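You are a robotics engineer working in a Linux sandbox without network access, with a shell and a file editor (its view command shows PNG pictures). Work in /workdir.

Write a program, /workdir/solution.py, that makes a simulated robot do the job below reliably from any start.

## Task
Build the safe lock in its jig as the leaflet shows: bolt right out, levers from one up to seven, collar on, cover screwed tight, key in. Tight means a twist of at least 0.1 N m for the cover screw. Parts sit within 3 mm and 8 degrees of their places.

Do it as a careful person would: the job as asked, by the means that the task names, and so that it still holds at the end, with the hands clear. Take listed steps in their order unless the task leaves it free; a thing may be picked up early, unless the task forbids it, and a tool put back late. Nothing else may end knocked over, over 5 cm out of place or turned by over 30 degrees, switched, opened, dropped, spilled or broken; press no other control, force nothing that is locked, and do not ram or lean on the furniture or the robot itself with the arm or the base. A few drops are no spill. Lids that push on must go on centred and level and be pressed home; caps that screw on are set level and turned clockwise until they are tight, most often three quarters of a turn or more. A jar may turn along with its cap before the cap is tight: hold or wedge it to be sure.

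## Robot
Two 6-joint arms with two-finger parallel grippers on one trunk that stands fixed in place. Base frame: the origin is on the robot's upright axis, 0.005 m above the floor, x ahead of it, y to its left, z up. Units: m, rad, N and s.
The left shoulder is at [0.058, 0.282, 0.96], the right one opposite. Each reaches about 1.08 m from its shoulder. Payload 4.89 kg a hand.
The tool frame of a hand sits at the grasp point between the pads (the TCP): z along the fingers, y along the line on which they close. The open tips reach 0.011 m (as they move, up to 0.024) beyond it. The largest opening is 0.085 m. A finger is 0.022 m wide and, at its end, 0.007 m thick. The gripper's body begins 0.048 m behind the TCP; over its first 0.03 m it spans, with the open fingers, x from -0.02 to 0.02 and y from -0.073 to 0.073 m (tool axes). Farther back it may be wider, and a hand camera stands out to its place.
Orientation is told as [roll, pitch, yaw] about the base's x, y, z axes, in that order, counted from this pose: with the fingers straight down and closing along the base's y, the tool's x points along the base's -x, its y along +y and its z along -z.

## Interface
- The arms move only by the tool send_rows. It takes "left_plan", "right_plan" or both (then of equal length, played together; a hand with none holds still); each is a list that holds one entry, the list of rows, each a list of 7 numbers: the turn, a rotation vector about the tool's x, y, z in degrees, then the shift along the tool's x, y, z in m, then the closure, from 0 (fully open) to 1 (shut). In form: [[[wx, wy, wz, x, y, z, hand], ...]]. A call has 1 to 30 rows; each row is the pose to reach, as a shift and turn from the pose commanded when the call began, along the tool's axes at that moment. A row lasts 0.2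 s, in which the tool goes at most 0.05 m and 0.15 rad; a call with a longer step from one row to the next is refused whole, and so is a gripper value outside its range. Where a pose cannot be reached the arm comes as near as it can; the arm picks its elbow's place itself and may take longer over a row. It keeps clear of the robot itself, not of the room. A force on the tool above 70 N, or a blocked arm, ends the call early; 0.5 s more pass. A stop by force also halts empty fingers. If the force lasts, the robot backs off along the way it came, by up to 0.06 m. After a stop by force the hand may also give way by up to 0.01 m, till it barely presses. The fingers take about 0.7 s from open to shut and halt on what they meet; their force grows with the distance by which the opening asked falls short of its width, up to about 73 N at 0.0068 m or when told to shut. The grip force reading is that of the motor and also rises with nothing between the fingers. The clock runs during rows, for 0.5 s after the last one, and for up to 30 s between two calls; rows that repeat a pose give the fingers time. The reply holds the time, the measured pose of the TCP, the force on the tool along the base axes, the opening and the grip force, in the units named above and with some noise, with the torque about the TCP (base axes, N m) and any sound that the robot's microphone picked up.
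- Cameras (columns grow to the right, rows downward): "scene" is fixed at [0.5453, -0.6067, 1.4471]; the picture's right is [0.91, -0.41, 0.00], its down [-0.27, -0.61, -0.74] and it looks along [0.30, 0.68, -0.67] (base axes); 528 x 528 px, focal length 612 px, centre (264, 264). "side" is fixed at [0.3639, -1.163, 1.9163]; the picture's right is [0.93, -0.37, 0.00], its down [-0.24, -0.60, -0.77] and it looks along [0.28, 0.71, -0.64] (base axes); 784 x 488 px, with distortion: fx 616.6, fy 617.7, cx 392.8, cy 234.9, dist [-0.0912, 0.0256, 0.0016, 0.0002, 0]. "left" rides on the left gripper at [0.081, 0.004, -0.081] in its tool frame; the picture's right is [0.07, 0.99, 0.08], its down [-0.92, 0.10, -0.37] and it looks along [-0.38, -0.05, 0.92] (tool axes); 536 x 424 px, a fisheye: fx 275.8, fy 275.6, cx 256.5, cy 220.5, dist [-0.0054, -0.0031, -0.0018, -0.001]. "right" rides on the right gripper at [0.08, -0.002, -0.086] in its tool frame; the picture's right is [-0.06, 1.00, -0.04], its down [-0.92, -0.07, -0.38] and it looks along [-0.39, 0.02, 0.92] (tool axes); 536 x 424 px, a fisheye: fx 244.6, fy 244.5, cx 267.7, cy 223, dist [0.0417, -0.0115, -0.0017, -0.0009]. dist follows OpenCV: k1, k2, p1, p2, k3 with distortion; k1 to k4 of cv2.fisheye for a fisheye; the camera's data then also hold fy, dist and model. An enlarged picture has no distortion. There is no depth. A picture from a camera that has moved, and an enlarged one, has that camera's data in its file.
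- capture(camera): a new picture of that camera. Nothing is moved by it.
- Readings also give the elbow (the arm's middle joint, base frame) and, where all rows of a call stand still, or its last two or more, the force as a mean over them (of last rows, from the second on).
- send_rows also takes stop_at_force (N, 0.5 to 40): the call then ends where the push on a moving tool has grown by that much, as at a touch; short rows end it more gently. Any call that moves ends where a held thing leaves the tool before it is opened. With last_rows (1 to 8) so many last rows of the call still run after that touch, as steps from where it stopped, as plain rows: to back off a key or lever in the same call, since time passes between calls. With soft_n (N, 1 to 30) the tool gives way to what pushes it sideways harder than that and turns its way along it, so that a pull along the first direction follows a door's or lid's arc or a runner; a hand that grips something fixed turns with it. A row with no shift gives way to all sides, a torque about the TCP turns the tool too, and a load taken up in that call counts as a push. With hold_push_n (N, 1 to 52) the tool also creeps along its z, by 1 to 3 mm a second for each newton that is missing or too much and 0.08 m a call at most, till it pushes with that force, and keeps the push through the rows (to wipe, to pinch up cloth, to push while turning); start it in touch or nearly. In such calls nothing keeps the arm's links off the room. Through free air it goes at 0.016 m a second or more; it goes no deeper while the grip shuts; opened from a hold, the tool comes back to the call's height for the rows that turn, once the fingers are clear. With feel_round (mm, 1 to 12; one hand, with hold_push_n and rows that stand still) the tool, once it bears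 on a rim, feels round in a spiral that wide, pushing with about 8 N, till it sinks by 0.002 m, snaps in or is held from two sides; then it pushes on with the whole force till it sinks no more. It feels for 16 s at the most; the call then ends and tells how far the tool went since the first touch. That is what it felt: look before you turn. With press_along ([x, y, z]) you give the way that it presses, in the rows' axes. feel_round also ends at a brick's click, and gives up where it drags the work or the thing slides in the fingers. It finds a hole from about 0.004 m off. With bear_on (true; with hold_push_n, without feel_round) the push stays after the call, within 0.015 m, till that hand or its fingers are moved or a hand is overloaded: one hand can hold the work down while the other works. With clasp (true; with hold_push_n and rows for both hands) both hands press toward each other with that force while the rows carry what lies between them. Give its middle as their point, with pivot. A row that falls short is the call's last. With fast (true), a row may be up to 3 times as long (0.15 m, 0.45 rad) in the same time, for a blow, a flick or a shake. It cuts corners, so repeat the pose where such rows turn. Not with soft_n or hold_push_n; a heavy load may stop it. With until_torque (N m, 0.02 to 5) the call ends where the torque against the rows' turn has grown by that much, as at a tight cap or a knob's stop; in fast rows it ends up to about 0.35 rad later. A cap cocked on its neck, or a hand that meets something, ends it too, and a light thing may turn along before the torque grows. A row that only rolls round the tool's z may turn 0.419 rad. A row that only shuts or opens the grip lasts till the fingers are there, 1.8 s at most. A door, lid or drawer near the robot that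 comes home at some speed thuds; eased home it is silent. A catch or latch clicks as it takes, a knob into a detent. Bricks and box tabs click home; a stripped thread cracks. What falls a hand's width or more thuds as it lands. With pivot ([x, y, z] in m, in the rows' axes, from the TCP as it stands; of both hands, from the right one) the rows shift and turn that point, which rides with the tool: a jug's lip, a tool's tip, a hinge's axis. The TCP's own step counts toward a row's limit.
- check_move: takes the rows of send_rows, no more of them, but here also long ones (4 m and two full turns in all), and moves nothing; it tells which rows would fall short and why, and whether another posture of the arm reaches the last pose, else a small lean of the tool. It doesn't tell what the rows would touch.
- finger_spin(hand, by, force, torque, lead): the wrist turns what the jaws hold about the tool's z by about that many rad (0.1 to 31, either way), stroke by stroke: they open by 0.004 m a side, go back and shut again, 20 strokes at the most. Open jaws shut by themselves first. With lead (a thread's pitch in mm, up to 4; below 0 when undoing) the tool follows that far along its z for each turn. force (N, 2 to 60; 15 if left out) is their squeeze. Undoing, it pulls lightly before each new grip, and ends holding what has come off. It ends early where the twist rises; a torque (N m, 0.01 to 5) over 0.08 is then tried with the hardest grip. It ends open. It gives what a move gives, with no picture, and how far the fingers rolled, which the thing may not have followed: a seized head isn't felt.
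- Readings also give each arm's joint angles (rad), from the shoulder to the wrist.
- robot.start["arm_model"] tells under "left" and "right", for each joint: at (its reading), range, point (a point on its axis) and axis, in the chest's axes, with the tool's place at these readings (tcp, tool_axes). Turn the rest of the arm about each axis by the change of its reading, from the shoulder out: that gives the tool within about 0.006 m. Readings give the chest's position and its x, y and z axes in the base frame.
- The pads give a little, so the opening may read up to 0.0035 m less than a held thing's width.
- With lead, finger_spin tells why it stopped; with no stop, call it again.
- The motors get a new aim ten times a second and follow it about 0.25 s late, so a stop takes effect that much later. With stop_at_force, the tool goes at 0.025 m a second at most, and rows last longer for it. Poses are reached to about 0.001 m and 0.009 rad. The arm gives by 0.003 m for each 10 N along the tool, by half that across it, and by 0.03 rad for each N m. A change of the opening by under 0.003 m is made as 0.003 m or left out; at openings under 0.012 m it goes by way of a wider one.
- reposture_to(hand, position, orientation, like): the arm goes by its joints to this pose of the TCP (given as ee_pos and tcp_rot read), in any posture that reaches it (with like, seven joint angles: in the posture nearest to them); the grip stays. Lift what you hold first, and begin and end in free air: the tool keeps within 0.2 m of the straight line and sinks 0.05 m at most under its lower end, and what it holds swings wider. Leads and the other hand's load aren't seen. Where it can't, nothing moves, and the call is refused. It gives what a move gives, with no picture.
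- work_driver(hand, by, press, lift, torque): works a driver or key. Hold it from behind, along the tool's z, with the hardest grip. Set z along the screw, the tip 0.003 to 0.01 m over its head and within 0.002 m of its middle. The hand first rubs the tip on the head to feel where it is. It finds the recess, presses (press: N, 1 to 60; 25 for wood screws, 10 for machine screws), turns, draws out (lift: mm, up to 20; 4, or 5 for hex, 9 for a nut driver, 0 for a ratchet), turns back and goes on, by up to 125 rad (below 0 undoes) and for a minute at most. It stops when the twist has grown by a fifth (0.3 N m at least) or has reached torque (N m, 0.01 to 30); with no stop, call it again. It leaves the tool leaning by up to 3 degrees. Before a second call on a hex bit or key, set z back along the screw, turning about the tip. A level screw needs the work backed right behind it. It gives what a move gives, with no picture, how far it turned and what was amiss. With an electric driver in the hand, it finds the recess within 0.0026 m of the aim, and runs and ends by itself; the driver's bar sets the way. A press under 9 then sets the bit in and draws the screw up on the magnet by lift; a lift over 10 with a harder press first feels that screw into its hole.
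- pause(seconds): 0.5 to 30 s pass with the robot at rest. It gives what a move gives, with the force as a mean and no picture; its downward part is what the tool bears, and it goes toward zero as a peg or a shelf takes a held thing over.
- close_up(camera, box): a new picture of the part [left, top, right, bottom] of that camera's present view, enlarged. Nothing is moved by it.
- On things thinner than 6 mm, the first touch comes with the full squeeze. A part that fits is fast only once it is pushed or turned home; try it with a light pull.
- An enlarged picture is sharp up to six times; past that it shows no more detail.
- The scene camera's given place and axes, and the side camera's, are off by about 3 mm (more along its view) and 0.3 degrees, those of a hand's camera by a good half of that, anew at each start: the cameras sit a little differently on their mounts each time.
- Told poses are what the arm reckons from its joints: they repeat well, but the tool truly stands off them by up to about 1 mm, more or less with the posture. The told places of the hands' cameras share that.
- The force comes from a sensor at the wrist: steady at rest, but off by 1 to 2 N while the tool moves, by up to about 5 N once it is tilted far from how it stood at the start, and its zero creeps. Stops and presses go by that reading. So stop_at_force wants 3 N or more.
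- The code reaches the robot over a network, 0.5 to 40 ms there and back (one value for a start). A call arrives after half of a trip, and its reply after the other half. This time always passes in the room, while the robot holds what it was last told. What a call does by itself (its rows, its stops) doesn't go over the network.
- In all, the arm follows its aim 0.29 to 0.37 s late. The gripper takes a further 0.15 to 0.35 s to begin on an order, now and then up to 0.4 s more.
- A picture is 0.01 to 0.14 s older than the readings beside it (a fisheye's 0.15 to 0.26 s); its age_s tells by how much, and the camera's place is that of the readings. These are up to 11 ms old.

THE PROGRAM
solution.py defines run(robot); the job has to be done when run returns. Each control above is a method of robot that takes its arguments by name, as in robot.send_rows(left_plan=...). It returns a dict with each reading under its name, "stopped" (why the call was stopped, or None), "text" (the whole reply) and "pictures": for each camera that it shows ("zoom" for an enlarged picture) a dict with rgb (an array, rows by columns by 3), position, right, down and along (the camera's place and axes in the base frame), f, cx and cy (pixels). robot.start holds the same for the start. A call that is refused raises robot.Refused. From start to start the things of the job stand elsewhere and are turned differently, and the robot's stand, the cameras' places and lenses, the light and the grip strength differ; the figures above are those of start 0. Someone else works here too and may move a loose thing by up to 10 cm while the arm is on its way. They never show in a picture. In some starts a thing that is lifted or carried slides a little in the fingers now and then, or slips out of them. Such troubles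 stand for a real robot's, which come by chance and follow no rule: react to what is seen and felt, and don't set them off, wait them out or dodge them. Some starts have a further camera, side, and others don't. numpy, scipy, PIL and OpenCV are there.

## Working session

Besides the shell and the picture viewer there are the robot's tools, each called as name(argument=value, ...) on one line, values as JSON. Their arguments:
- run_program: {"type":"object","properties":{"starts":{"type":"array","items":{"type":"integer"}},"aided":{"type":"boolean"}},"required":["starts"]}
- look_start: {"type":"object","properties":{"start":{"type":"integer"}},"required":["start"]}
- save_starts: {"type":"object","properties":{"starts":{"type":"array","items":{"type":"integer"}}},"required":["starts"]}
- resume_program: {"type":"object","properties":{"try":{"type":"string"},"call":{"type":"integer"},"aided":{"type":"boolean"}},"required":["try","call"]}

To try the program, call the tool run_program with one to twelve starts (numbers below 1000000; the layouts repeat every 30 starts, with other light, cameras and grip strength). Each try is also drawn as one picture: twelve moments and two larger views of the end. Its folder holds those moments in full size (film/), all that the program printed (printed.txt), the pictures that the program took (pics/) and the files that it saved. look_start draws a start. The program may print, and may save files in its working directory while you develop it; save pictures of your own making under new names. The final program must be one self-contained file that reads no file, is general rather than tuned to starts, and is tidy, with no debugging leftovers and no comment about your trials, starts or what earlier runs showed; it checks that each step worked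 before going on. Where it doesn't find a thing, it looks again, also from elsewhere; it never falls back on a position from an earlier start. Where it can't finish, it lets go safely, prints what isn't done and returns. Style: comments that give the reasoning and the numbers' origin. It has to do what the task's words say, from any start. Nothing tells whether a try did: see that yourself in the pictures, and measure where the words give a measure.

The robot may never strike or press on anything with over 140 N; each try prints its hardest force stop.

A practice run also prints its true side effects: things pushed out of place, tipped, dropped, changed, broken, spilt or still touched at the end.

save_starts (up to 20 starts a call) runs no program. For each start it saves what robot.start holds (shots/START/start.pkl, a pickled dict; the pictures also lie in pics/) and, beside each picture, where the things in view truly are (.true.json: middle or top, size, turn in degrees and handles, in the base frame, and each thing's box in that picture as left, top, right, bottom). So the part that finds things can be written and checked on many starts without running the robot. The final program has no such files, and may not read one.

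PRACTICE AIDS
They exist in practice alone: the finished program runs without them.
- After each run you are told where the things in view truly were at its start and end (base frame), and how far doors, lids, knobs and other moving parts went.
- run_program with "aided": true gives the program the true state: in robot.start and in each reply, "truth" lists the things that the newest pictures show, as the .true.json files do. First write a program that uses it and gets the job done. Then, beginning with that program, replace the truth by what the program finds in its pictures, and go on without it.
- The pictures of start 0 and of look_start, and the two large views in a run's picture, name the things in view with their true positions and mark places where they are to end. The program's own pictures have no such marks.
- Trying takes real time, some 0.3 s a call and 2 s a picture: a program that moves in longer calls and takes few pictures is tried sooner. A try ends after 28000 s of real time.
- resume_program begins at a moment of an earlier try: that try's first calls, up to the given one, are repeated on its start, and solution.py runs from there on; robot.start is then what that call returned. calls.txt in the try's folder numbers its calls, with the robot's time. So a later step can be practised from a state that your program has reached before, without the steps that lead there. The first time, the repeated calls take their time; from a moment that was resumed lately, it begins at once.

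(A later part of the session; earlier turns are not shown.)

```bash
cd /workdir && sed -n 290,540p src/i_fitter.py; cat src/z_dev.py src/x_drop.py; cat build.sh stress.sh lg.sh
```

```text
        def is_done():
            return part.in_hand is None and (part.seated or part.heights().min() < self.top + 0.008)

        if not self.persist(part, self.set_down, is_done, 12):
            raise Trouble(f"the {part.name} would not come out again")

    def take_pile_out(self):
        """Lift the bolt out by its head, like a tray with the levers on it."""
        bolt = self.bolt
        dbg('NOTE pile out')
        if self.pile is None:
            self.pile = [lever for lever in self.levers if lever.seated]
            bolt.shape = bolt.shape.loaded_with([(lever.shape, inv(bolt.pose) @ lever.pose) for lever in self.pile])
        for lever in self.pile:
            lever.known = lever.seated = False
        bolt.astray = bolt.seated = False
        self.take_out(bolt)
        self.look_closely(bolt)

    def put_pile_back(self):
        """Levers that catch on the post are taken off. Once the top one is in its place, so are those under it."""
        bolt = self.bolt
        if not self.persist(bolt, self.put_in, lambda: bolt.in_hand is None and self.is_in_case(bolt), 8):
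            raise Trouble("the bolt would not go in again")
        pile, self.pile, bolt.shape = self.pile, None, bolt_shape(self.scale)
        for part in (bolt, *pile):
            part.pose, part.known, part.seated = self.jig.pose @ part.seat, True, True
        for lever in reversed(pile):
            self.overlook(lever.middle(), 0.07)
            if self.check_seat(lever, self.look_at_case() @ lever.seat):
                break
            self.take_out(lever)
        for lever in pile:
            self.fit(lever)

    def close_on(self, arm, part, grip):
        """Shut the fingers on a part. If the width tells that they missed it, open them again."""
        # A thin edge at the very tips of the pads springs out of a hard grip.
        firmness = {"bolt": 2, "cover": 2, "driver": 3, "lever": 0.65 if grip.probe else 1}.get(part.kind, 1)
        arm.grip(max(0.0, grip.width - firmness * SQUEEZE))
        dbg('gripped', part.name, 'width %.1f of %.1f' % (arm.width / MM, grip.width / MM), arm.reply[arm.side + '_grip_force'], arm.force)
        if arm.is_empty() or not -4 * MM < arm.width - grip.width < 2 * MM:
            arm.grip(grip.opening)
            return False
        # The pads centre the part and turn it in line with them; along them it stays where it was.
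        miss = place_of(inv(grip.approach(part.pose)) @ arm.pose)
        part.in_hand, part.width = shift(-miss[0], 0, -miss[2]) @ inv(grip.tool), grip.width
        arm.load, part.seated = part, False
        if part.home is None:
            part.home = part.pose
        return True

    def look_at_load(self, part, doubtful=False):
        """Measure how a part sits in the fingers. False if it is not seen there.

        One picture hardly tells a small slide along the fingers from one across them. So the former is
        only believed when it is plain to see, or when the part has just missed its seat.
        """
        arm = self.arm
        part.pose = arm.pose @ part.in_hand
        view = arm.look(part.surround(0.016))
        if view.misses(part.shape, part.pose):
            return True  # it sits as it was gripped
        options = dict(hiders=self.hiders(part), axes=arm.pose)
        pads = arm.pose @ shift(z=tip_depth(part.width) - 4 * MM)
        firm = np.array([1.5 * MM, 0.5 * MM, 0.2 * MM, 0.01, 0.02, 0.02])
        loose = firm * (1.5, 1, 6, 3, 5, 2)

        def slid(*ranges):
            """The best fit from shifts along the tool's x and z (mm) and turns about its x and y (degrees)."""
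            guesses = [pads @ shift(x * MM, 0, z * MM) @ turn(roll * DEG, swivel * DEG) @ inv(pads) @ part.pose
                       for x, z, roll, swivel in sorted(itertools.product(*ranges), key=norm)]
            return refine(part.shape, best_fit(part.shape, guesses, view, loose, 0.8, **options)[0], view, loose, **options)

        pose, support = best_fit(part.shape, [part.pose], view, loose if doubtful else firm, **options)
        other = slid([0], (2, 4, 6), [0], [0])
        if other[1] > support + 0.05 and (doubtful or place_of(other[0] - pose) @ arm.pose[:3, 2] > 1.5 * MM):
            pose, support = other
        if support < SEEN + 0.12:
            other = slid((0, 4, -4), (0, 3, 6), range(-10, 11, 5), range(-25, 26, 5))
            if other[1] > max(support, SEEN) + 0.08:  # the best of many guesses has some support by chance
                pose, support = other
        dbg('in hand', part.name, place_of(inv(arm.pose) @ pose - part.in_hand) / MM, rotvec_of(inv(arm.pose) @ pose @ inv(part.in_hand)) / DEG, 'w %.1f' % (arm.width / MM))
        if support > SEEN:
            part.pose, part.in_hand = pose, inv(arm.pose) @ pose
        return support > SEEN

    def unload(self, arm):
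        part, arm.load = arm.load, None
        if part:
            part.pose, part.in_hand = arm.pose @ part.in_hand, None

    def let_go(self, arm):
        opening = np.clip(arm.load.width + LET_GO, 0.0125, WIDEST)
        self.unload(arm)
        arm.grip(opening)

    def hand_over(self, part):
        """Pass a part to the other hand, which takes it the right way up. False if it stays where it is."""
        giver, taker = self.arm, self.other(self.arm)
        _, grip, meeting = self.plan_handover(giver, inv(part.in_hand), part.width, self.takeovers(taker, part))
        if grip is None:
            return False
        dbg('NOTE handover', part.name, grip.point / MM, grip.pitch / DEG, grip.yaw / DEG)
        self.travel(meeting @ inv(part.in_hand))
        if not self.look_at_load(part):
            return False
        taker.opening = grip.opening
        clear = tip_depth(grip.opening) - apply(inv(grip.tool), part.shape.points)[:, 2].min() + 0.012
        self.travel(part.pose @ grip.tool @ shift(z=-clear - 0.08), taker, rest=0)
        taker.move(part.pose @ grip.tool @ shift(z=-clear), step=0.02, rest=2)
        pose, support = best_fit(part.shape, [part.pose], taker.look(part.surround(0.012)), spread_of(1.2, 1.2, 2, 2),
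                                 hiders=[(hand_shape(giver.width), giver.pose)])
        if support > SEEN:
            part.pose = pose
        taken = not taker.feel(part.pose @ grip.tool, step=2.5 * MM) and self.close_on(taker, part, grip)
        idle = giver if taken else taker
        idle.load = None
        idle.grip(np.clip(idle.width + 6 * MM * taken, 0.0125, WIDEST))
        idle.move(idle.aim @ shift(z=-0.08), step=0.012)
        self.arm = idle
        self.use(self.other(idle))
        return taken

    def set_down(self, part):
        """Lay a held part on the free bench in front of the jig, turned as nearly as can be as it is to go in."""
        arm = self.arm
        # The hand leans by up to 45 degrees to level it. From there it tips over by itself, face up if it can.
        pose = DOWN @ part.in_hand
        face = pose[:3, 2] * (1 if tilt_of(pose) < 122 * DEG else -1)
        angle = 0 if part.kind in ("key", "screw", "driver") else min(np.arccos(np.clip(face[2], -1, 1)), 45 * DEG)
        pose = turn(*angle * direction(np.cross(face, (0, 0, 1)))) @ shift(*-part.middle(pose)) @ pose
        pose = raised(pose, self.top - min(part.heights(pose).min(), bottom_of(pose @ inv(part.in_hand), part.width)))
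        taken = np.concatenate([apply(t.pose, t.shape.points[::5]) for t in self.others(part)])[:, :2]
        options = []
        for x, y, yaw in itertools.product(np.arange(-0.2, 0.21, 0.04), (-0.16, -0.2), np.arange(0, 360, 20) * DEG):
            spot = apply(self.jig.pose, (x, y, 0))[:2]
            laid = shift(*spot) @ turn(z=yaw) @ pose
            if arm.reaches(laid @ inv(part.in_hand), 0.03):
                lack = max(0, 0.09 - norm(taken - spot, axis=1).min())
                options.append((100 * lack + abs(x) + abs(wrap(yaw_of(laid) - yaw_of(self.jig.pose))), laid))
        dbg('NOTE set down', part.name)
        self.lay_at(min(options, key=first_of)[1] @ inv(part.in_hand))
        part.known = False

    def lay_at(self, tool):
        self.travel(raised(tool, 0.03), rest=0)
        self.arm.touch_down(raised(tool, -0.004))
        self.let_go(self.arm)
        self.arm.move(raised(self.arm.aim, 0.03) @ shift(z=-0.015), step=0.008, rest=2)

    def lay_back(self, driver):
        """Lay the driver where it was taken from, and look whether it has stayed there."""
        tool = self.plan_return(self.arm, driver.in_hand)[1]
        if tool is None:
            self.set_down(driver)
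        else:
            self.lay_at(tool)
            driver.seated = self.look_closely(driver) and self.lies_in(driver, driver.home)

    # -- putting in

    def look_at_case(self):
        """The case as the arm reckons it in this posture, which is up to a millimetre off any other."""
        view = self.arm.look(self.jig.surround(0.0))
        pose, support = best_fit(self.jig.shape, [self.jig.pose], view, spread_of(1, 0.5, 0.15, 0.2),
                                 hiders=self.hiders(self.jig))
        return pose if support > SEEN else self.jig.pose

    def put_in(self, part):
        """Bring a held part over its seat, lower it and let it go. Where it will not go in, lay it down."""
        arm = self.arm
        if self.pile is not None and part is not self.bolt:
            self.set_down(part)
            self.put_pile_back()
            return
        for count, aside in enumerate(((0, 0), (0, 0), (1, 0), (-1, 0), (0, 1), (0, -1))):
            cost, place = self.best_seat(arm, part, part.in_hand, part.width, spare=0.002)
            if cost > 2 * DETOUR:
                break
            hover = part.entry + 4 * MM
            self.travel(raised(self.jig.pose @ place, hover) @ inv(part.in_hand))
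            if not self.look_at_load(part, doubtful=count > 0):
                break
            seat = self.look_at_case() @ place
            tool = seat @ shift(*np.multiply(aside, MM)) @ inv(part.in_hand)
            arm.align(raised(tool, hover), apply(part.in_hand, part.fits))
            dbg('aligned', (apply(inv(seat) @ arm.pose @ part.in_hand, part.fits) - part.fits)[:, :2].ravel() / MM)
            lowest = max(-3 * MM, self.stop_height(part, seat, part.in_hand, part.width))
            arm.touch_down(raised(tool, lowest))
            height = (arm.pose - tool)[2, 3]
            dbg('lowered to %.1f of %.1f' % (height / MM, lowest / MM), arm.force)
            if height < max(3 * MM, lowest + 2 * MM, part.proud + part.entry / 3):  # well in: it slides home by itself
                self.let_go(arm)
                arm.move(raised(arm.aim, hover - height + 0.012), step=0.008, rest=1)
                self.check_seat(part, seat)
                return
            dbg('NOTE missed seat', part.name, height / MM)
            arm.move(raised(tool, hover), step=0.008)
        self.set_down(part)

    def check_seat(self, part, seat):
        """Look whether a part lies in its seat."""
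        part.pose = raised(seat, part.proud)
        view = self.arm.look(part.surround(0.012))
        part.pose, support = best_fit(part.shape, [part.pose], view, spread_of(1, 1, 1, 2), hiders=self.hiders(part))
        part.known = part.seated = (support > SEEN and self.bears_its_mark(part, view, part.pose)
                                    and self.lies_in(part, seat))
        dbg('SEATED?' if part.seated else 'NOTE unseated', part.name, place_of(inv(seat) @ part.pose) / MM, rotvec_of(inv(seat) @ part.pose) / DEG)
        return part.seated

    def shoot_bolt(self):
        """Look whether the bolt is still right out. If it is not, draw it out by its head."""
        bolt = self.bolt
        bolt.astray = False
        for _ in range(4):
            view = self.overlook(apply(bolt.pose, bolt.fits[1]), 0.06)
            seat = self.look_at_case() @ bolt.seat
            guesses = [seat @ shift(-depth * MM) for depth in range(0, 15, 2)]
            bolt.pose, support = best_fit(bolt.shape, guesses, view, spread_of(1, 0.3, 0.3, 1), hiders=self.hiders(bolt))
            lack = -(inv(seat) @ bolt.pose)[0, 3]
            dbg('bolt lacks %.1f' % (lack / MM))
            bolt.seated = support > SEEN and lack < 1.8 * MM
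            if bolt.seated:
                return
            if support > SEEN:
                dbg('NOTE shoot bolt')
                arm, grip = self.choose_grip(bolt, [])
                self.use(arm)
                tool = grip.approach(bolt.pose)
                arm.opening = grip.opening
                self.travel(raised(tool, 0.03))
                if not arm.feel(tool, step=2.5 * MM):
                    arm.grip(grip.width - SQUEEZE)
                    arm.feel(shift(*(lack + 0.5 * MM) * seat[:3, 0]) @ tool, force=12.0)
                    arm.grip(grip.opening)
                arm.move(raised(arm.aim, 0.03), step=0.01)
        raise Trouble("the bolt would not come right out")

    def lies_in(self, part, seat):
        """True if a part is within the 3 mm and 8 degrees asked for, less a margin for the measuring."""
        if part is self.driver:  # it may be 5 cm and 30 degrees off
            return part.home is not None and (norm(part.middle() - part.middle(part.home)) < 0.03
                                              and tilt_of(inv(part.home) @ part.pose) < 22 * DEG)
        off = inv(raised(seat, part.proud)) @ part.pose
        misses = apply(off, part.fits) - part.fits
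        angle = tilt_of(off) if part.round else norm(rotvec_of(off))
        return (norm(misses[:, :2], axis=1).max() < 2.3 * MM and abs(misses[:, 2]).max() < 2.6 * MM + part.proud / 4
                and angle < (12 if part.proud else 6) * DEG)

# ================= practice harness (not part of the final program) =================
import pickle,time,traceback,sys
np.set_printoptions(suppress=True,precision=2,linewidth=200,legacy='1.25')
_LOG=[];_FITS=[];_ROB=[None];_JOB=[];_DRAW=[]
def dbg(*a):
    r=_ROB[0];_LOG.append('[%d %.0fs] '%(r.n,r.clock)+' '.join(str(x) for x in a))
def pstr(p): return '(%.1f %.1f %.1f y%.1f t%.1f)'%(*place_of(p)*1e3,yaw_of(p)/DEG,tilt_of(p)/DEG) if p is not None else 'None'
class Rec:
    def __init__(s,r): s.r=r;s.start=r.start;s.Refused=r.Refused;s.calls=[];s.n=0;s.clock=0;s.truth={}
    def __getattr__(s,name):
        def f(**kw):
            try:o=getattr(s.r,name)(**kw)
            except s.Refused as e:
                s.n+=1;s.calls.append((name,kw,{'refused':str(e)}));dbg('REFUSED',e);raise
            s.n+=1;s.clock=o.get('clock',s.clock)
            s.calls.append((name,kw,{k:({c:{a:b for a,b in p.items() if a!='rgb'} for c,p in v.items()} if k=='pictures' else v) for k,v in o.items()}))
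            if o.get('pictures') and o.get('truth'):s.truth=o['truth']
            odd=[l for l in o['text'].split('\n') if not l.startswith(('left','right','chest','clock','taken','stops so far')) and 'of its own' not in l and 'as much as was asked' not in l]
            if odd:dbg('   !!',name,odd)
            if s.n>2500:raise RuntimeError('too many calls')
            return o
        return f
_bf=best_fit
def best_fit(shape,guesses,view,spread,*a,**k):
    guesses=list(guesses);t=time.time();r=_bf(shape,guesses,view,spread,*a,**k)
    if r[0] is None:return r
    who=sys._getframe(1).f_code.co_name
    _FITS.append(_ROB[0].n)
    _DRAW.append((_ROB[0].n,who,view.edges_of(shape,r[0],k.get('hiders',()))[1],r[0],view.pose))
    d=apart(r[0],guesses[0]);dbg('  fit#%d'%(len(_FITS)-1),who,'sup %.2f'%r[1],pstr(r[0]),'moved %.1fmm %.1fdeg'%(d[0]*1e3,d[1]/DEG));return r
_spot=Finder.spot
def _sp(self,thing,view,*a):
    t=time.time();_spot(self,thing,view,*a)
    if thing.known:
        dbg('spotted',thing.name,thing.belly,'%.1fs'%(time.time()-t));best_fit(thing.shape,[thing.pose],view,spread_of(.01,.01,.01,.01),hiders=self.hiders(thing))
    else:dbg('not spotted',thing.name,'%.1fs'%(time.time()-t))
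Finder.spot=_sp
_spa=Finder.spot_astray
def _sa(self,thing,view,*a):
    t=time.time();_spa(self,thing,view,*a);dbg('NOTE astray',thing.name,thing.known,'%.1fs'%(time.time()-t),_vs(self,thing) if thing.known else '')
Finder.spot_astray=_sa
_tn=Finder.take_note
def _t(self,thing,view):
    _tn(self,thing,view)
    if thing.astray:best_fit(thing.shape,[thing.pose],view,spread_of(.01,.01,.01,.01),hiders=self.hiders(thing))
Finder.take_note=_t
def _vs(j,thing):
    name={'lever':'red white green yellow blue orange black'.split()[int(thing.name[-1])-1]+' marked' if thing.kind=='lever' else '','screw':'cover screw','cover':'lock cover'}.get(thing.kind,thing.kind)
    P=thing.shape.points;c=apply(thing.pose,(P.min(0)+P.max(0))/2)
    T=sorted([x for x in _ROB[0].truth if name in x['name']],key=lambda x:norm(x['centre']-c))
    return 'err %s yaw %.0f/%.0f tilt %.0f/%.0f'%(np.round((c-T[0]['centre'])*1e3,1),yaw_of(thing.pose)/DEG,T[0]['yaw'],tilt_of(thing.pose)/DEG,T[0]['tilt']) if T else 'no truth'
def _tr(j,name='cover screw'):
    j.arm.look()
    return [(round(t['centre'][2]*1e3),t['yaw']) for t in _ROB[0].truth if name in t['name']]
_init=Bench.__init__
def _in(self,r):_init(self,r);_JOB.append(self)
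Bench.__init__=_in
_CK={}
def _state(j):
    return dict(n=_ROB[0].n+(_RESUME[1]['n'] if '_RESUME' in globals() else 0),scale=j.scale,arm=j.arm.side,arms={a.side:dict(mount_error=a.mount_error,case=a.case,aim=a.aim,pose=a.pose,opening=a.opening,width=a.width,force=a.force,torque=a.torque) for a in(j.left,j.right)},
      laid={t.name:p for t,(s,p) in zip(j.parts,j.laid_out)},ov=[(o.arm.side,o.spot,o.first.lens,o.first.hiders[0][1]) for o in j.overviews],
      legend={a.side:[vars(m) for m in l] for a,l in j.legend.items()},things={t.name:dict(pose=t.pose,known=t.known,belly=t.belly,seated=t.seated,astray=t.astray,home=t.home,in_hand=t.in_hand,width=t.width,tight=t.tight) for t in j.things})
def _mk(d):
    m=Mark.__new__(Mark);vars(m).update(d if isinstance(d,dict) else dict(pattern=d[0],ground=d[1],contrast=50));return m
def _restore(j):
    s=_RESUME[1];j.scale=s['scale'];j.jig.shape=jig_shape(j.scale);j.list_parts();j.arm=getattr(j,s['arm'])
    for k,v in s['arms'].items():vars(getattr(j,k)).update(v)
    j.legend={getattr(j,k):[_mk(m) for m in v] for k,v in s['legend'].items()}
    for t in j.things:
        vars(t).update(s['things'].get(t.name,{}))
        if t.in_hand is not None:j.arm.load=t
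        if t.belly is not None:t.shape=lever_shape(j.scale,t.belly)
    j.laid_out=[(t.shape,s['laid'][t.name]) for t in j.parts]
    j.overviews=[Overview(getattr(j,a),sp,View(l,getattr(j,a).mount_error,[(hand_shape(.085,1.),h)])) for a,sp,l,h in s['ov']]
_fit=Fitter.fit
def _f(self,part):
    if '_RESUME' in globals() and part.seated:return
    _CK[part.name]=_state(self);dbg('=====',part.name);_fit(self,part);_CK['after '+part.name]=_state(self)
Fitter.fit=_f
if '_RESUME' in globals():Finder.survey=_restore
_run=run
def run(robot):
    r=_ROB[0]=Rec(robot)
    if "_RESUME" in globals():r.start=_RESUME[0]
    try:_run(r)
    except BaseException:
        dbg(traceback.format_exc()[-900:]);print(repr(sys.exc_info()[1]))
    dbg('END scale',_JOB[0].scale)
    if type(robot).__name__!='Replay':
        open('log.txt','w').write('\n'.join(_LOG)+'\n');pickle.dump((r.start,r.calls),open('rec.pkl','wb'));pickle.dump(_DRAW,open('fits.pkl','wb'));pickle.dump(_CK,open('ck.pkl','wb'))

# ---- practice: open the fingers somewhere on the way, to exercise the recovery
import time as _time
_DROP=dict(p=0.5,kinds=None,over_case=0.35,stop_after='collar',budget=2400)
_RNG=[];_DONE=set();_T0=_time.time()
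_put_in=Fitter.put_in
def _maybe_drop(self,part,goal):
    if not _RNG:_RNG.append(np.random.default_rng(int(self.robot.start['pictures']['scene']['rgb'].sum())+int(_T0)))
    g=_RNG[0]
    if part.name in _DONE:return
    _DONE.add(part.name)
    K=_DROP['kinds'] or {}
    if g.random()>K.get(part.name,K.get(part.kind,_DROP['p'])):return
    arm=self.arm;follow=arm.follow
    def cut(poses,rest=0,**o):
        del arm.follow
        near=[k for k,p in enumerate(poses) if norm((place_of(p)-place_of(poses[-1]))[:2])<0.05]
        k=int(g.choice(near)) if g.random()<(_DROP['over_case'] if part.kind in('lever','collar') else .2) else int(g.choice([k for k,p in enumerate(poses) if k==0 or part.kind not in('lever','collar') or norm((place_of(p)-place_of(self.jig.pose))[:2])>0.08]))
        follow(poses[:k+1]);shut=arm.opening;arm.load=None
        arm.opening=max(0.0125,part.width+0.006);follow([arm.aim@nudge(g.normal(size=6)*[.002,.002,0,.03,.03,.03])],rest=3);arm.grip(shut);arm.load=part
        dbg('NOTE PRACTICE DROP',part.name,k,len(poses));raise Slipped
    arm.follow=cut;self.travel(goal)
def _pi(self,part):
    c,place=self.best_seat(self.arm,part,part.in_hand,part.width,spare=0.002)
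    if place is not None:_maybe_drop(self,part,raised(self.jig.pose@place,part.entry+4*MM)@inv(part.in_hand))
    _put_in(self,part)
Fitter.put_in=_pi
_stroke=Builder.stroke
def _st(self,screw,driver):
    h,a=self.plan_stroke(self.arm,driver.in_hand,screw)
    if a:_maybe_drop(self,driver,h)
    _stroke(self,screw,driver)
Builder.stroke=_st
_fit0=Fitter.fit
def _f0(self,part):
    _fit0(self,part)
    if part.name==_DROP['stop_after']:raise RuntimeError('practice stop')
Fitter.fit=_f0
_ov=Bench.overlook
def _o(self,*a,**k):
    if _time.time()-_T0>_DROP['budget']:raise RuntimeError('practice budget')
    return _ov(self,*a,**k)
Bench.overlook=_o
#!/bin/bash
cd /workdir; cat src/[a-w]_*.py src/z_dev.py > solution.py; python3 -m py_compile solution.py
#!/bin/bash
# ./stress.sh "p=.5,stop_after='collar'"
cd /workdir; (cat src/[a-w]_*.py src/x_drop.py; echo "_DROP.update($1)"; cat src/z_dev.py) > solution.py; python3 -m py_compile solution.py
#!/bin/bash
# ./lg.sh RUN a b [width]: log lines between two calls
awk -F'[][ ]' -v a=$2 -v b=$3 '$2>=a && $2<=b' runs/$1/log.txt | sed 's/  */ /g' | cut -c1-${4:-170}
```

```bash
cd /workdir && ./lg.sh 035_start98 505 830 200 | head -120; cat runs/035_start98/printed.txt | tail -20
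```

```text
[507 1006s] fit#176 look_at_load sup 0.91 (876.0 -124.1 792.8 y-63.4 t0.4) moved 0.1mm 0.3deg
[507 1006s] fit#177 slid sup 0.90 (876.0 -124.0 792.6 y-63.7 t0.4) moved 1.9mm 0.4deg
[507 1006s] in hand driver [ 0.04 0.1 -0.1 ] [-0.06 0.25 -0.02] w 32.7
[510 1012s] touch z 867.10 F 0.8
[511 1013s] touch z 866.90 F 2.6
[511 1013s] stroke in [ 0.19 -0.44 10.66] [ 1.42 -1.43 1.33] 190 held [-0.43 -0.02 -3.68]
[512 1019s] stroke end [ 0.21 -0.51 9.61] [ 1.3 -2.3 6. ] T0.26 yaw -74
[515 1026s] fit#178 look_at_load sup 0.89 (876.2 -123.5 792.6 y-63.1 t0.1) moved 0.4mm 0.1deg
[515 1026s] fit#179 slid sup 0.89 (876.1 -123.2 792.2 y-63.5 t0.3) moved 1.8mm 0.4deg
[515 1026s] in hand driver [-0.14 -0.15 -0.29] [ 0.06 -0.1 -0.08] w 32.7
[520 1035s] touch z 866.30 F 2.4
[520 1035s] stroke in [ 0.37 -0.37 10.38] [ 0.38 -0.35 1.43] 190 held [-0.45 -0.06 -4.02]
[521 1036s] !! send_rows ['stopped in row 6 (right hand): the torque grew by the amount asked; the commanded pose is now the measured one']
[522 1038s] stroke wring 0.10 [0.85 0.27 1.51] w 32.7 yaw 92
[523 1039s] stroke wring 0.53 [1.29 0.58 3.36] w 32.7 yaw 88
[524 1040s] stroke eased 0.06
[524 1040s] stroke end [ 0.72 -0.44 9.92] [0.4 0.3 2.1] T0.06 yaw 90
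[526 1042s] stroke free 0.09 [ 1.04 0.46 -1.42] [(774, 92.0), (774, 159.0)]
[526 1042s] ===== driver
[526 1042s] NOTE set down driver
[529 1053s] touch z 816.20 F 2.5
[541 1072s] NOTE blots [(1761, array([ 16., -146.])), (41, array([-209., -13.])), (39, array([95., 23.])), (31, array([79., -8.]))]
[544 1076s] leads ['0.90', '0.88', '0.52', '0.51', '0.39']
[551 1092s] astray driver 0 4 sup 0.84 (679.4 -115.4 742.2 y163.6 t82.7) credit 1.00 room -0.8
[551 1092s] fit#180 _t sup 0.80 (679.4 -115.4 742.2 y163.6 t82.7) moved 0.0mm 0.0deg
[551 1092s] NOTE astray driver True 15.5s err [-0.9 -1.3 4.1] yaw 164/-122 tilt 83/166
[551 1092s] grip driver right cost 1.2 {'point': array([-11. , 0. , 69.96]), 'yaw': 3.142, 'width': 0.034, 'pitch': 0.768, 'opening': 0.044, 'cost': 0.16}
[554 1104s] fit#181 look_closely sup 0.82 (679.2 -115.5 742.0 y-121.4 t82.7) moved 0.3mm 0.0deg
[557 1111s] gripped driver width 34.8 of 34.0 83.3 [ 1.36 -1.22 1.74]
[559 1112s] fit#182 look_at_load sup 0.77 (679.5 -115.9 767.7 y-121.2 t82.2) moved 0.5mm 0.5deg
[559 1112s] fit#183 slid sup 0.87 (679.3 -116.1 767.3 y-122.0 t83.5) moved 1.1mm 0.9deg
[559 1112s] in hand driver [ 0.25 -0.09 0.42] [ 0.03 -0.43 -0.2 ] w 34.8
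[562 1126s] touch z 764.50 F 3.2
[565 1129s] fit#184 look_closely sup 0.77 (930.2 -474.1 742.0 y-37.1 t82.5) moved 1.0mm 0.3deg
[565 1129s] ===== key
[565 1129s] grip key right cost 0.0 {'point': array([ 0. , 0. , 64.38]), 'yaw': 1.571, 'width': 0.004, 'opening': 0.016}
[567 1136s] fit#185 look_closely sup 0.98 (914.2 -251.3 741.1 y-96.0 t1.1) moved 0.5mm 1.9deg
[570 1142s] gripped key width 4.1 of 3.9 78.0 [ 0.88 -0.18 0.31]
[571 1144s] NOTE slipped key
[572 1144s] !! send_rows ['stopped in row 1 (right hand): the held thing left the tool; the commanded pose is now the measured one']
[582 1159s] NOTE blots [(85, array([88., 9.]))]
[585 1163s] leads ['0.48', '0.47', '0.46', '0.46', '0.44']
[592 1183s] astray key 0 6 sup 0.39 (913.7 -250.6 769.4 y-102.5 t0.4) credit 1.00 room 9.7
[592 1183s] leads ['0.56', '0.50', '0.42', '0.40', '0.38']
[600 1232s] astray key 3 3 sup 0.40 (951.3 -281.3 771.6 y-126.7 t71.8) credit 1.00 room 5.0
[608 1255s] astray key 0 3 sup 0.28 (765.3 -61.3 762.2 y-8.1 t68.2) credit 0.70 room 6.1
[608 1255s] NOTE astray key False 108.5s 
[612 1271s] leads ['0.51', '0.41', '0.41', '0.41', '0.41']
[619 1290s] astray key 14 1 sup 0.43 (913.7 -250.8 763.3 y-92.1 t0.6) credit 1.00 room 3.6
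[627 1313s] astray key 0 14 sup 0.36 (1003.6 -195.4 743.0 y13.6 t85.9) credit 0.70 room 5.1
[627 1313s] leads ['0.76', '0.70', '0.69', '0.66', '0.58']
[635 1361s] astray key 16 8 sup 0.45 (899.8 -249.8 845.1 y94.0 t163.4) credit 1.00 room -0.9
[635 1361s] fit#186 _t sup 0.15 (899.8 -249.8 845.1 y94.0 t163.4) moved 0.0mm 0.0deg
[635 1361s] NOTE astray key True 105.4s err [-1.5 -0.1 17.2] yaw 94/-95 tilt 163/0
[635 1361s] grip key right cost 8.8 {'point': array([ 0. , -3.85, 11.15]), 'yaw': 3.142, 'width': 0.015, 'probe': 0.004, 'pinch': 1, 'opening': 0.021, 'cost': 7.5}
[638 1376s] fit#187 look_closely sup 0.26 (899.0 -250.5 845.1 y95.8 t163.6) moved 1.0mm 1.9deg
[648 1393s] NOTE blots [(37, array([80., -8.])), (33, array([95., 21.])), (33, array([-208., -13.]))]
[651 1397s] leads ['0.50', '0.50', '0.47', '0.47', '0.47']
[658 1417s] astray key 0 5 sup 0.35 (886.2 -228.0 788.4 y30.3 t93.7) credit 1.00 room 18.7
[658 1417s] leads ['0.63', '0.60', '0.45', '0.42', '0.41']
[666 1465s] astray key 24 3 sup 0.44 (859.3 -207.1 822.2 y-122.7 t130.8) credit 1.00 room -1.4
[674 1489s] astray key 4 20 sup 0.36 (765.0 -55.5 769.6 y-6.1 t90.4) credit 0.70 room 8.0
[674 1489s] NOTE astray key False 105.5s 
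[678 1508s] leads ['0.44', '0.42', '0.42', '0.41', '0.40']
[685 1527s] astray key 0 15 sup 0.35 (1004.1 -107.4 744.5 y-1.4 t90.0) credit 0.70 room -1.4
[685 1527s] leads ['0.75', '0.72', '0.70', '0.63', '0.57']
[693 1576s] astray key 18 10 sup 0.48 (965.3 -251.0 739.2 y-90.2 t42.6) credit 1.00 room -2.0
[693 1576s] fit#188 _t sup 0.09 (965.3 -251.0 739.2 y-90.2 t42.6) moved 0.0mm 0.0deg
[693 1576s] NOTE astray key True 82.0s err [ 20.9 0.4 -12.9] yaw -90/-95 tilt 43/0
[693 1576s] grip key right cost 0.0 {'point': array([ 0. , 0. , 64.38]), 'yaw': 1.571, 'width': 0.004, 'opening': 0.016}
[695 1588s] fit#189 look_closely sup 0.73 (965.2 -254.0 739.6 y-91.3 t43.9) moved 3.0mm 2.6deg
[698 1594s] gripped key width 6.7 of 3.9 81.5 [ 1.31 1.74 -1.15]
[699 1596s] NOTE no hold -0.18332332228587767
[700 1597s] grip key right cost 2.0 {'point': array([ 0. , 0. , 64.38]), 'yaw': 1.571, 'width': 0.004, 'opening': 0.016}
[702 1598s] fit#190 look_closely sup 0.78 (961.8 -255.2 739.5 y-94.3 t43.5) moved 3.7mm 3.4deg
[705 1605s] gripped key width 6.7 of 3.9 81.0 [ 1.24 1.22 -0.75]
[706 1606s] NOTE no hold 0.18345985660850328
[707 1608s] grip key right cost 4.0 {'point': array([ 0. , 0. , 64.38]), 'yaw': 1.571, 'width': 0.004, 'opening': 0.016}
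[709 1610s] fit#191 look_closely sup 0.76 (959.6 -256.8 739.7 y-97.5 t44.1) moved 2.7mm 3.4deg
[712 1616s] gripped key width 6.7 of 3.9 80.6 [ 1.25 1.27 -1.61]
[713 1617s] NOTE no hold -0.009529049695977676
[714 1619s] grip key right cost 2.4 {'point': array([ 0. , 0. , 64.38]), 'yaw': 1.571, 'width': 0.004, 'pitch': -0.14, 'opening': 0.016, 'cost': 0.419}
[716 1620s] fit#192 look_closely sup 0.77 (958.0 -256.3 739.8 y-96.2 t44.0) moved 1.6mm 1.4deg
[719 1627s] gripped key width 6.7 of 3.9 80.9 [ 1.52 1.74 -1.38]
[720 1628s] NOTE no hold -0.05265430859224818
[721 1629s] grip key right cost 4.0 {'point': array([ 0. , 0. , 64.38]), 'yaw': -1.571, 'width': 0.004, 'opening': 0.016, 'cost': 4.0}
[723 1636s] fit#193 look_closely sup 0.69 (956.0 -254.5 739.0 y-94.1 t42.4) moved 2.8mm 2.7deg
[726 1642s] gripped key width 6.7 of 3.9 81.6 [ 1.65 1.72 -1.57]
[727 1644s] NOTE no hold 0.13176454771091084
[728 1645s] grip key right cost 4.4 {'point': array([ 0. , 0. , 64.38]), 'yaw': 1.571, 'width': 0.004, 'pitch': -0.14, 'opening': 0.016, 'cost': 0.419}
[730 1652s] fit#194 look_closely sup 0.83 (954.6 -255.9 739.5 y-96.8 t43.7) moved 2.0mm 3.1deg
[733 1658s] gripped key width 6.7 of 3.9 80.8 [ 1.53 1.3 -1.23]
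[734 1660s] NOTE no hold -0.09747356439293586
[735 1661s] grip key right cost 4.4 {'point': array([ 0. , 0. , 64.38]), 'yaw': 1.571, 'width': 0.004, 'pitch': -0.14, 'opening': 0.016, 'cost': 0.419}
[737 1662s] fit#195 look_closely sup 0.76 (954.2 -255.2 739.5 y-95.1 t43.7) moved 0.8mm 2.0deg
[740 1669s] gripped key width 6.7 of 3.9 80.9 [ 1.37 1.69 -1.35]
[741 1670s] NOTE no hold -0.011321796496432945
[742 1672s] grip key right cost 7.0 {'point': array([ 0. , 0. , 64.38]), 'yaw': -1.571, 'width': 0.004, 'twist': -0.087, 'opening': 0.018, 'cost': 5.047}
[744 1678s] fit#196 look_closely sup 0.43 (954.3 -256.0 739.4 y-93.7 t43.5) moved 0.8mm 2.8deg
[754 1698s] NOTE blots [(48, array([95., 22.])), (42, array([81., -8.]))]
[757 1702s] leads ['0.52', '0.47', '0.46', '0.46', '0.44']
[764 1721s] astray key 2 5 sup 0.36 (884.4 -225.8 786.6 y55.0 t89.2) credit 1.00 room 22.8
[772 1746s] astray key 0 2 sup 0.33 (996.3 -192.6 757.5 y-74.2 t91.9) credit 0.70 room 16.9
[772 1746s] leads ['0.64', '0.62', '0.56', '0.46', '0.43']
[780 1794s] astray key 18 4 sup 0.44 (970.7 -301.3 743.2 y-128.0 t63.1) credit 1.00 room -1.1
[788 1818s] astray key 7 11 sup 0.31 (754.2 -116.9 737.8 y-4.5 t9.0) credit 0.70 room 2.5
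[788 1818s] NOTE astray key False 130.0s 
[792 1836s] leads ['0.43', '0.43', '0.41', '0.40', '0.39']
[799 1856s] astray key 0 11 sup 0.36 (1005.5 -127.0 769.8 y-6.0 t87.3) credit 0.70 room 27.9
[799 1856s] leads ['0.53', '0.53', '0.51', '0.48', '0.46']
[807 1904s] astray key 15 3 sup 0.37 (863.3 -241.8 736.2 y-8.4 t15.1) credit 1.00 room 0.3
[813 1926s] !! send_rows ['stopped in row 4 (right hand): the force on the tool passed its limit at 77 N (the readings are from after the stop); the commanded pose is now the measured one']
[815 1932s] END scale 1.0138955347056824
Stopped: the arm met something on its way.
Not done: key is not in place.
```

```bash
cd /workdir && ./lg.sh 035_start91 335 420 200 | head -60; ./lg.sh 035_start99 330 480 160 | head -70
```

```text
[335 651s] fit#109 check_seat sup 0.96 (826.3 -3.1 771.1 y-169.9 t0.4) moved 1.0mm 0.5deg
[335 651s] SEATED? screw 1 [-0.17 -0.06 6.52] [ 0.37 0.32 -0.02]
[335 651s] ===== screw 2
[335 651s] grip screw 2 right cost 0.0 {'point': array([ 0. , 0. , 11.19]), 'yaw': 3.665, 'width': 0.01, 'opening': 0.017}
[337 656s] fit#110 look_closely sup 0.97 (904.4 -316.8 754.9 y-95.9 t0.3) moved 0.4mm 0.2deg
[340 661s] gripped screw 2 width 10.3 of 10.1 41.8 [0.29 0.18 1.02]
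[342 662s] fit#111 look_at_load sup 0.89 (904.8 -316.6 780.2 y-95.6 t1.3) moved 0.2mm 0.8deg
[342 662s] fit#112 slid sup 0.73 (903.9 -314.4 776.4 y-95.7 t5.0) moved 2.8mm 4.8deg
[342 662s] in hand screw 2 [ 0.12 -0.17 -0.03] [ 0.61 -0.58 -0.07] w 10.3
[343 666s] !! send_rows ['heard: thud', 'stopped in row 17 (right hand): the held thing left the tool; the commanded pose is now the measured one']
[343 666s] NOTE slipped screw 2
[353 682s] NOTE blots [(379, array([86., 48.]))]
[356 686s] leads ['0.82', '0.69', '0.67', '0.66', '0.64']
[363 704s] astray screw 2 1 21 sup 0.73 (880.8 -129.2 748.6 y22.0 t78.8) credit 1.00 room 0.4
[363 704s] fit#113 _t sup 0.64 (880.8 -129.2 748.6 y22.0 t78.8) moved 0.0mm 0.0deg
[363 704s] NOTE astray screw 2 True 21.5s err [ 0.6 -0.1 0.4] yaw 22/-165 tilt 79/78
[363 704s] grip screw 2 right cost 40.7 {'point': array([ 0. , 0. , -1.83]), 'yaw': 3.142, 'width': 0.005, 'pitch': -0.419, 'offset': -0.003, 'probe': 0.004, 'pinch': 1, 'opening': 0.017, 'cost': 9.50
[366 724s] fit#114 look_closely sup 0.92 (880.5 -128.8 748.9 y22.8 t78.6) moved 0.5mm 1.0deg
[369 728s] touch z 786.70 F 0.6
[370 729s] touch z 784.50 F 0.5
[371 730s] touch z 784.50 F -0.5
[372 732s] touch z 784.20 F 1.2
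[372 732s] NOTE no hold 10.776248760868246
[373 733s] grip screw 2 right cost 40.9 {'point': array([ 0. , 0. , -1.82]), 'width': 0.005, 'pitch': 0.419, 'probe': 0.004, 'pinch': 1, 'opening': 0.012, 'cost': 8.757}
[376 742s] fit#115 look_closely sup 0.84 (880.6 -129.8 748.7 y23.0 t78.4) moved 1.0mm 0.3deg
[379 745s] touch z 796.10 F -8.7
[380 746s] touch z 796.00 F -7.8
[381 748s] touch z 795.90 F -6.1
[382 749s] touch z 795.80 F -4.3
[382 749s] NOTE no hold 22.576461602804574
[383 750s] grip screw 2 right cost 41.5 {'point': array([ 0. , 0. , -1.82]), 'yaw': 3.142, 'width': 0.005, 'pitch': -0.419, 'probe': 0.004, 'pinch': 1, 'opening': 0.012, 'cost': 8.757}
[386 759s] fit#116 look_closely sup 0.96 (880.7 -129.1 748.9 y22.7 t78.1) moved 0.7mm 0.4deg
[389 762s] touch z 793.90 F -5.8
[390 764s] touch z 793.80 F -3.7
[391 765s] touch z 793.70 F -2.1
[392 766s] touch z 793.70 F -1.8
[392 766s] NOTE no hold 20.264721389921412
[393 767s] grip screw 2 right cost 44.3 {'point': array([ 0. , 0. , -1.81]), 'width': 0.005, 'pitch': 0.279, 'probe': 0.004, 'pinch': 1, 'opening': 0.012, 'cost': 8.338}
[396 776s] fit#117 look_closely sup 0.90 (880.8 -129.5 748.6 y23.4 t78.1) moved 0.5mm 0.8deg
[399 780s] touch z 799.30 F -12.5
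[400 781s] touch z 799.20 F -10.9
[401 782s] touch z 799.20 F -9.3
[402 784s] touch z 799.10 F -7.7
[402 784s] NOTE no hold 25.937117049746995
[403 784s] grip screw 2 right cost 41.3 {'point': array([ 0. , 0. , -1.81]), 'width': 0.005, 'pitch': 0.419, 'offset': 0.003, 'probe': 0.004, 'pinch': 1, 'opening': 0.014, 'cost': 10.207}
[405 788s] fit#118 look_closely sup 0.90 (880.6 -129.7 748.5 y23.7 t78.0) moved 0.3mm 0.3deg
[408 792s] touch z 792.90 F -7.9
[409 793s] touch z 792.90 F -6.3
[410 794s] touch z 792.80 F -4.6
[411 795s] touch z 792.80 F -2.8
[411 795s] NOTE no hold 19.809783173016516
[412 796s] grip screw 2 right cost 42.2 {'point': array([ 0. , 0. , -1.81]), 'yaw': 3.142, 'width': 0.005, 'pitch': -0.419, 'offset': -0.003, 'probe': 0.004, 'pinch': 1, 'opening': 0.014, 'cost': 10.2
[415 805s] fit#119 look_closely sup 0.96 (880.7 -129.0 748.7 y22.7 t77.8) moved 0.8mm 1.0deg
[418 809s] touch z 792.90 F -3.9
[419 810s] touch z 792.90 F -2.5
[420 811s] touch z 792.90 F -0.8
[336 623s] astray driver 0 3 sup 0.41 (1066.7 -208.2 743.7 y19.1 t75.9) credit 1.00 room 7.8
[336 623s] leads ['0.61', '0.55', '0.51', '0.51', '0.48']
[344 647s] astray driver 9 5 sup 0.45 (1096.1 -202.7 752.5 y40.8 t83.9) credit 1.00 room 10.2
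[352 670s] astray driver 2 7 sup 0.45 (1062.3 -112.0 770.8 y36.1 t86.5) credit 1.00 room 26.1
[352 670s] NOTE astray driver False 73.3s 
[355 680s] leads ['0.45', '0.38', '0.32', '0.31', '0.30']
[362 696s] astray driver 0 1 sup 0.36 (836.8 -83.2 780.5 y30.5 t86.4) credit 1.00 room 0.7
[362 696s] leads ['0.43', '0.40', '0.40', '0.37', '0.36']
[370 721s] astray driver 0 1 sup 0.35 (816.4 -167.8 848.5 y58.6 t149.6) credit 1.00 room 2.9
[370 721s] NOTE astray driver False 37.2s 
[373 730s] leads ['0.40', '0.40', '0.35', '0.30', '0.27']
[373 730s] leads ['0.31', '0.28', '0.27', '0.26', '0.25']
[373 730s] NOTE astray driver False 3.2s 
[376 736s] leads ['0.51', '0.49', '0.49', '0.48', '0.47']
[383 752s] astray driver 5 3 sup 0.37 (1064.8 -253.5 743.0 y49.6 t82.5) credit 1.00 room 1.8
[391 774s] astray driver 4 1 sup 0.35 (1093.0 -372.9 756.6 y-17.0 t78.1) credit 1.00 room 19.0
[391 774s] leads ['0.60', '0.50', '0.49', '0.47', '0.47']
[399 797s] astray driver 7 6 sup 0.42 (1108.6 -288.1 756.9 y19.0 t48.6) credit 1.00 room 22.9
[407 820s] astray driver 5 2 sup 0.40 (1058.6 -334.8 790.9 y-21.3 t116.1) credit 1.00 room 6.4
[407 820s] NOTE astray driver False 69.5s 
[410 829s] leads ['0.32', '0.29', '0.27', '0.27', '0.24']
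[410 829s] leads ['0.49', '0.45', '0.44', '0.42', '0.42']
[417 848s] astray driver 1 2 sup 0.30 (1013.0 -190.7 756.4 y33.0 t52.0) credit 1.00 room 6.9
[425 869s] astray driver 0 1 sup 0.31 (946.7 -272.4 824.6 y0.5 t132.3) credit 1.00 room 23.1
[425 869s] NOTE astray driver False 34.0s 
[428 877s] leads ['0.48', '0.37', '0.32', '0.30', '0.29']
[435 894s] astray driver 0 1 sup 0.28 (889.0 -132.4 778.1 y81.3 t75.2) credit 1.00 room 8.7
[435 894s] leads ['0.47', '0.44', '0.43', '0.41', '0.39']
[443 918s] astray driver 1 2 sup 0.29 (1020.8 -244.6 762.8 y-33.2 t57.3) credit 1.00 room 17.9
[451 940s] astray driver 0 1 sup 0.29 (833.0 -72.5 762.1 y66.0 t30.5) credit 1.00 room -1.2
[451 940s] NOTE astray driver False 55.1s 
[454 948s] leads ['0.38', '0.34', '0.27', '0.26', '0.25']
[454 948s] leads ['0.44', '0.40', '0.34', '0.33', '0.33']
[461 966s] astray driver 0 1 sup 0.28 (1031.3 -646.0 734.0 y-11.1 t64.8) credit 1.00 room -0.7
[461 966s] NOTE astray driver False 16.8s 
[464 974s] leads ['0.92', '0.57', '0.53', '0.53', '0.51']
[471 990s] astray driver 1 6 sup 0.82 (760.2 -415.5 740.4 y13.5 t82.3) credit 1.00 room -0.5
[471 990s] fit#111 _t sup 0.70 (760.2 -415.5 740.4 y13.5 t82.3) moved 0.0mm 0.0deg
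[471 990s] NOTE astray driver True 17.1s err [ 0.9 1.2 -3.6] yaw 14/29 tilt 82/0
[471 990s] grip driver right cost -1.2 {'point': array([-11. , 0. , 68.4]), 'yaw': 3.142, 'width': 0.033, 'pitch': 1.047, 'opening': 0.043, 'cost': -1.236}
[473 999s] fit#112 look_closely sup 0.83 (760.1 -415.1 740.8 y28.2 t82.6) moved 0.5mm 0.4deg
[476 1005s] gripped driver width 34.1 of 33.2 59.8 [-1.18 -0.66 1.19]
[478 1007s] fit#113 look_at_load sup 0.83 (760.7 -415.0 767.1 y23.3 t83.1) moved 0.8mm 1.0deg
[478 1007s] fit#114 slid sup 0.83 (761.0 -414.9 766.8 y31.2 t83.4) moved 1.8mm 1.1deg
[478 1007s] in hand driver [ 0.52 0.58 -0.16] [-0.42 0.38 0.79] w 34.1
```

```bash
cd /workdir && ./lg.sh 035_start99 305 336 200 | head -40; ls runs/035_start98 runs/035_start98/film; sed -n 560,575p runs/035_start98/calls.txt; cat cc.py; cat fits.py; cat resume.py
```

```text
[305 541s] astray driver 18 9 sup 0.51 (1138.8 -214.1 746.0 y-9.2 t52.3) credit 1.00 room 12.0
[305 541s] NOTE astray driver False 79.7s 
[309 555s] leads ['0.43', '0.38', '0.38', '0.36', '0.34']
[315 567s] astray driver 0 1 sup 0.27 (834.2 -192.0 779.4 y-173.9 t82.0) credit 1.00 room 14.6
[315 567s] leads ['0.41', '0.38', '0.38', '0.37', '0.35']
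[315 567s] NOTE astray driver False 14.4s 
[318 575s] leads ['0.19', '0.17', '0.16', '0.16', '0.13']
[318 575s] leads ['0.32', '0.27', '0.26', '0.24', '0.23']
[318 575s] NOTE astray driver False 3.4s 
[321 585s] leads ['0.54', '0.52', '0.50', '0.48', '0.46']
[328 601s] astray driver 3 3 sup 0.40 (1046.1 -112.6 777.1 y178.0 t89.8) credit 1.00 room 28.1
[336 623s] astray driver 0 3 sup 0.41 (1066.7 -208.2 743.7 y19.1 t75.9) credit 1.00 room 7.8
[336 623s] leads ['0.61', '0.55', '0.51', '0.51', '0.48']
runs/035_start98:
calls.txt
ck.pkl
film
film.png
fits.pkl
log.txt
pics
printed.txt
rec.pkl
solution.py

runs/035_start98/film:
00_0s.png
01_50s.png
02_101s.png
03_171s.png
04_267s.png
05_422s.png
06_651s.png
07_811s.png
08_1006s.png
09_1243s.png
10_1564s.png
11_1931s.png
560 1118.1 s send_rows
561 1124.5 s send_rows
562 1125.7 s send_rows
563 1126.9 s send_rows
564 1129.1 s send_rows
565 1129.2 s close_up
566 1135.6 s send_rows
567 1135.6 s close_up
568 1136.8 s send_rows
569 1140.0 s send_rows
570 1142.1 s send_rows
571 1143.5 s send_rows
572 1143.8 s send_rows
573 1146.0 s send_rows
574 1148.2 s send_rows
575 1148.3 s close_up
import pickle,sys,numpy as np
C=pickle.load(open('/workdir/runs/%s/rec.pkl'%sys.argv[1],'rb'))[1]
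for i in range(int(sys.argv[2]),int(sys.argv[3])+1):
    n,k,o=C[i-1]
    if n!='send_rows':continue
    s='left' if 'left_plan' in k else 'right';R=k[s+'_plan'][0]
    print(i,s[0],len(R),'%.0f %.0f %.1f'%tuple(np.array(o[s+'_ee_pos'])*1e3),'ask %.1f w %.1f g%.0f'%(85*(1-R[-1][6]),o[s+'_gripper_width']*1e3,o[s+'_grip_force']),'F %.0f %.0f %.0f'%tuple(o[s+'_contact_force']),(o['stopped'] or '')[11:52].replace('(%s hand): '%s,''))
"""python3 fits.py RUN out.png cols size i j k ...: overlays of logged fits"""
import sys,pickle,glob,os,cv2,numpy as np
from mont import mont
def draw(run,ids,size):
    run=glob.glob('/workdir/runs/'+run)[0];F=pickle.load(open(run+'/fits.pkl','rb'));st,calls=pickle.load(open(run+'/rec.pkl','rb'))
    files=sorted(glob.glob(run+'/pics/*.png'),key=lambda f:int(os.path.basename(f).split('_')[0]))
    nums=[i+1 for i,c in enumerate(calls) for _ in c[2].get('pictures',{})];files=dict(zip(nums,files[len(files)-len(nums):]))
    out=[]
    for i in ids:
        if i.startswith('c'):n,who,px=int(i[1:]),'',[]
        else:n,who,px=F[int(i)][:3]
        im=cv2.imread(files[n]);k=size/max(im.shape)
        im=cv2.resize((255*(im/255)**0.75).astype(np.uint8),None,fx=k,fy=k,interpolation=cv2.INTER_AREA if k<1 else cv2.INTER_CUBIC)
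        for q in px:
            u,v=np.round((q+.5)*k-.5).astype(int);im[v:v+1,u:u+1]=(255,0,255)
            if size>300:cv2.circle(im,(int(u),int(v)),1,(255,0,255),-1)
        cv2.putText(im,'%s %s'%(i,who),(2,12),0,.4,(0,255,255));out.append(im)
    return out
if __name__=='__main__':
    mont(draw(sys.argv[1],sys.argv[5:],int(sys.argv[4])),sys.argv[2],int(sys.argv[3]))
"""python3 resume.py RUN 'checkpoint'|callno [extra.py]: builds solution.py to go on from a checkpoint (callno: first pick/find at or after that call)"""
import sys,pickle,base64,glob,zlib,os,copy
from replay import *
run=glob.glob('/workdir/runs/'+sys.argv[1])[0];st=pickle.load(open(run+'/rec.pkl','rb'))[0]
if sys.argv[2].isdigit():
    f='%s/ck%s.pkl'%(run,sys.argv[2])
    if not os.path.exists(f):
        G=program(run+'/solution.py');G.get('_DROP',{}).update(budget=1e9)
        drops=[l for l in open(run+'/log.txt') if 'PRACTICE DROP' in l]
        def md(self,part,goal):
            R=G['_ROB'][0];n=[int(l[1:].split()[0]) for l in drops if 0<int(l[1:].split()[0])-R.n<=4]
            if n:
                while R.n<n[0]:self.arm.read(R.send_rows())
                self.arm.aim=self.arm.pose;raise G['Slipped']
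        G['_maybe_drop']=md
        for cls,name in(('Fitter','pick'),('Finder','find_lost')):
            def h(self,*a,o=getattr(G[cls],name)):
                if G['_ROB'][0].n>=int(sys.argv[2]):pickle.dump(dict(G['_state'](self),laid={t.name:p for t,(s,p) in zip(self.parts,self.laid_out)},ov=[(o.arm.side,o.spot,o.first.lens,o.first.hiders[0][1]) for o in self.overviews]),open(f,'wb'));raise End('snapshot')
                return o(self,*a)
            setattr(G[cls],name,h)
        G['run'](Replay(run))
    ck=pickle.load(open(f,'rb'))
else:ck=pickle.load(open(run+'/ck.pkl','rb'))[sys.argv[2]]
for c,p in st['pictures'].items():p['rgb']=p['rgb']*0
src=''.join(open(f).read() for f in sorted(glob.glob('/workdir/src/[a-w]_*.py'))+sys.argv[3:])
src+='\nimport pickle,base64,zlib\n_RESUME=pickle.loads(zlib.decompress(base64.b64decode(%r)))\n'%base64.b64encode(zlib.compress(pickle.dumps((st,ck))))+open('/workdir/src/z_dev.py').read()
open('/workdir/solution.py','w').write(src);compile(src,'s','exec');print('call',ck['n'])
```

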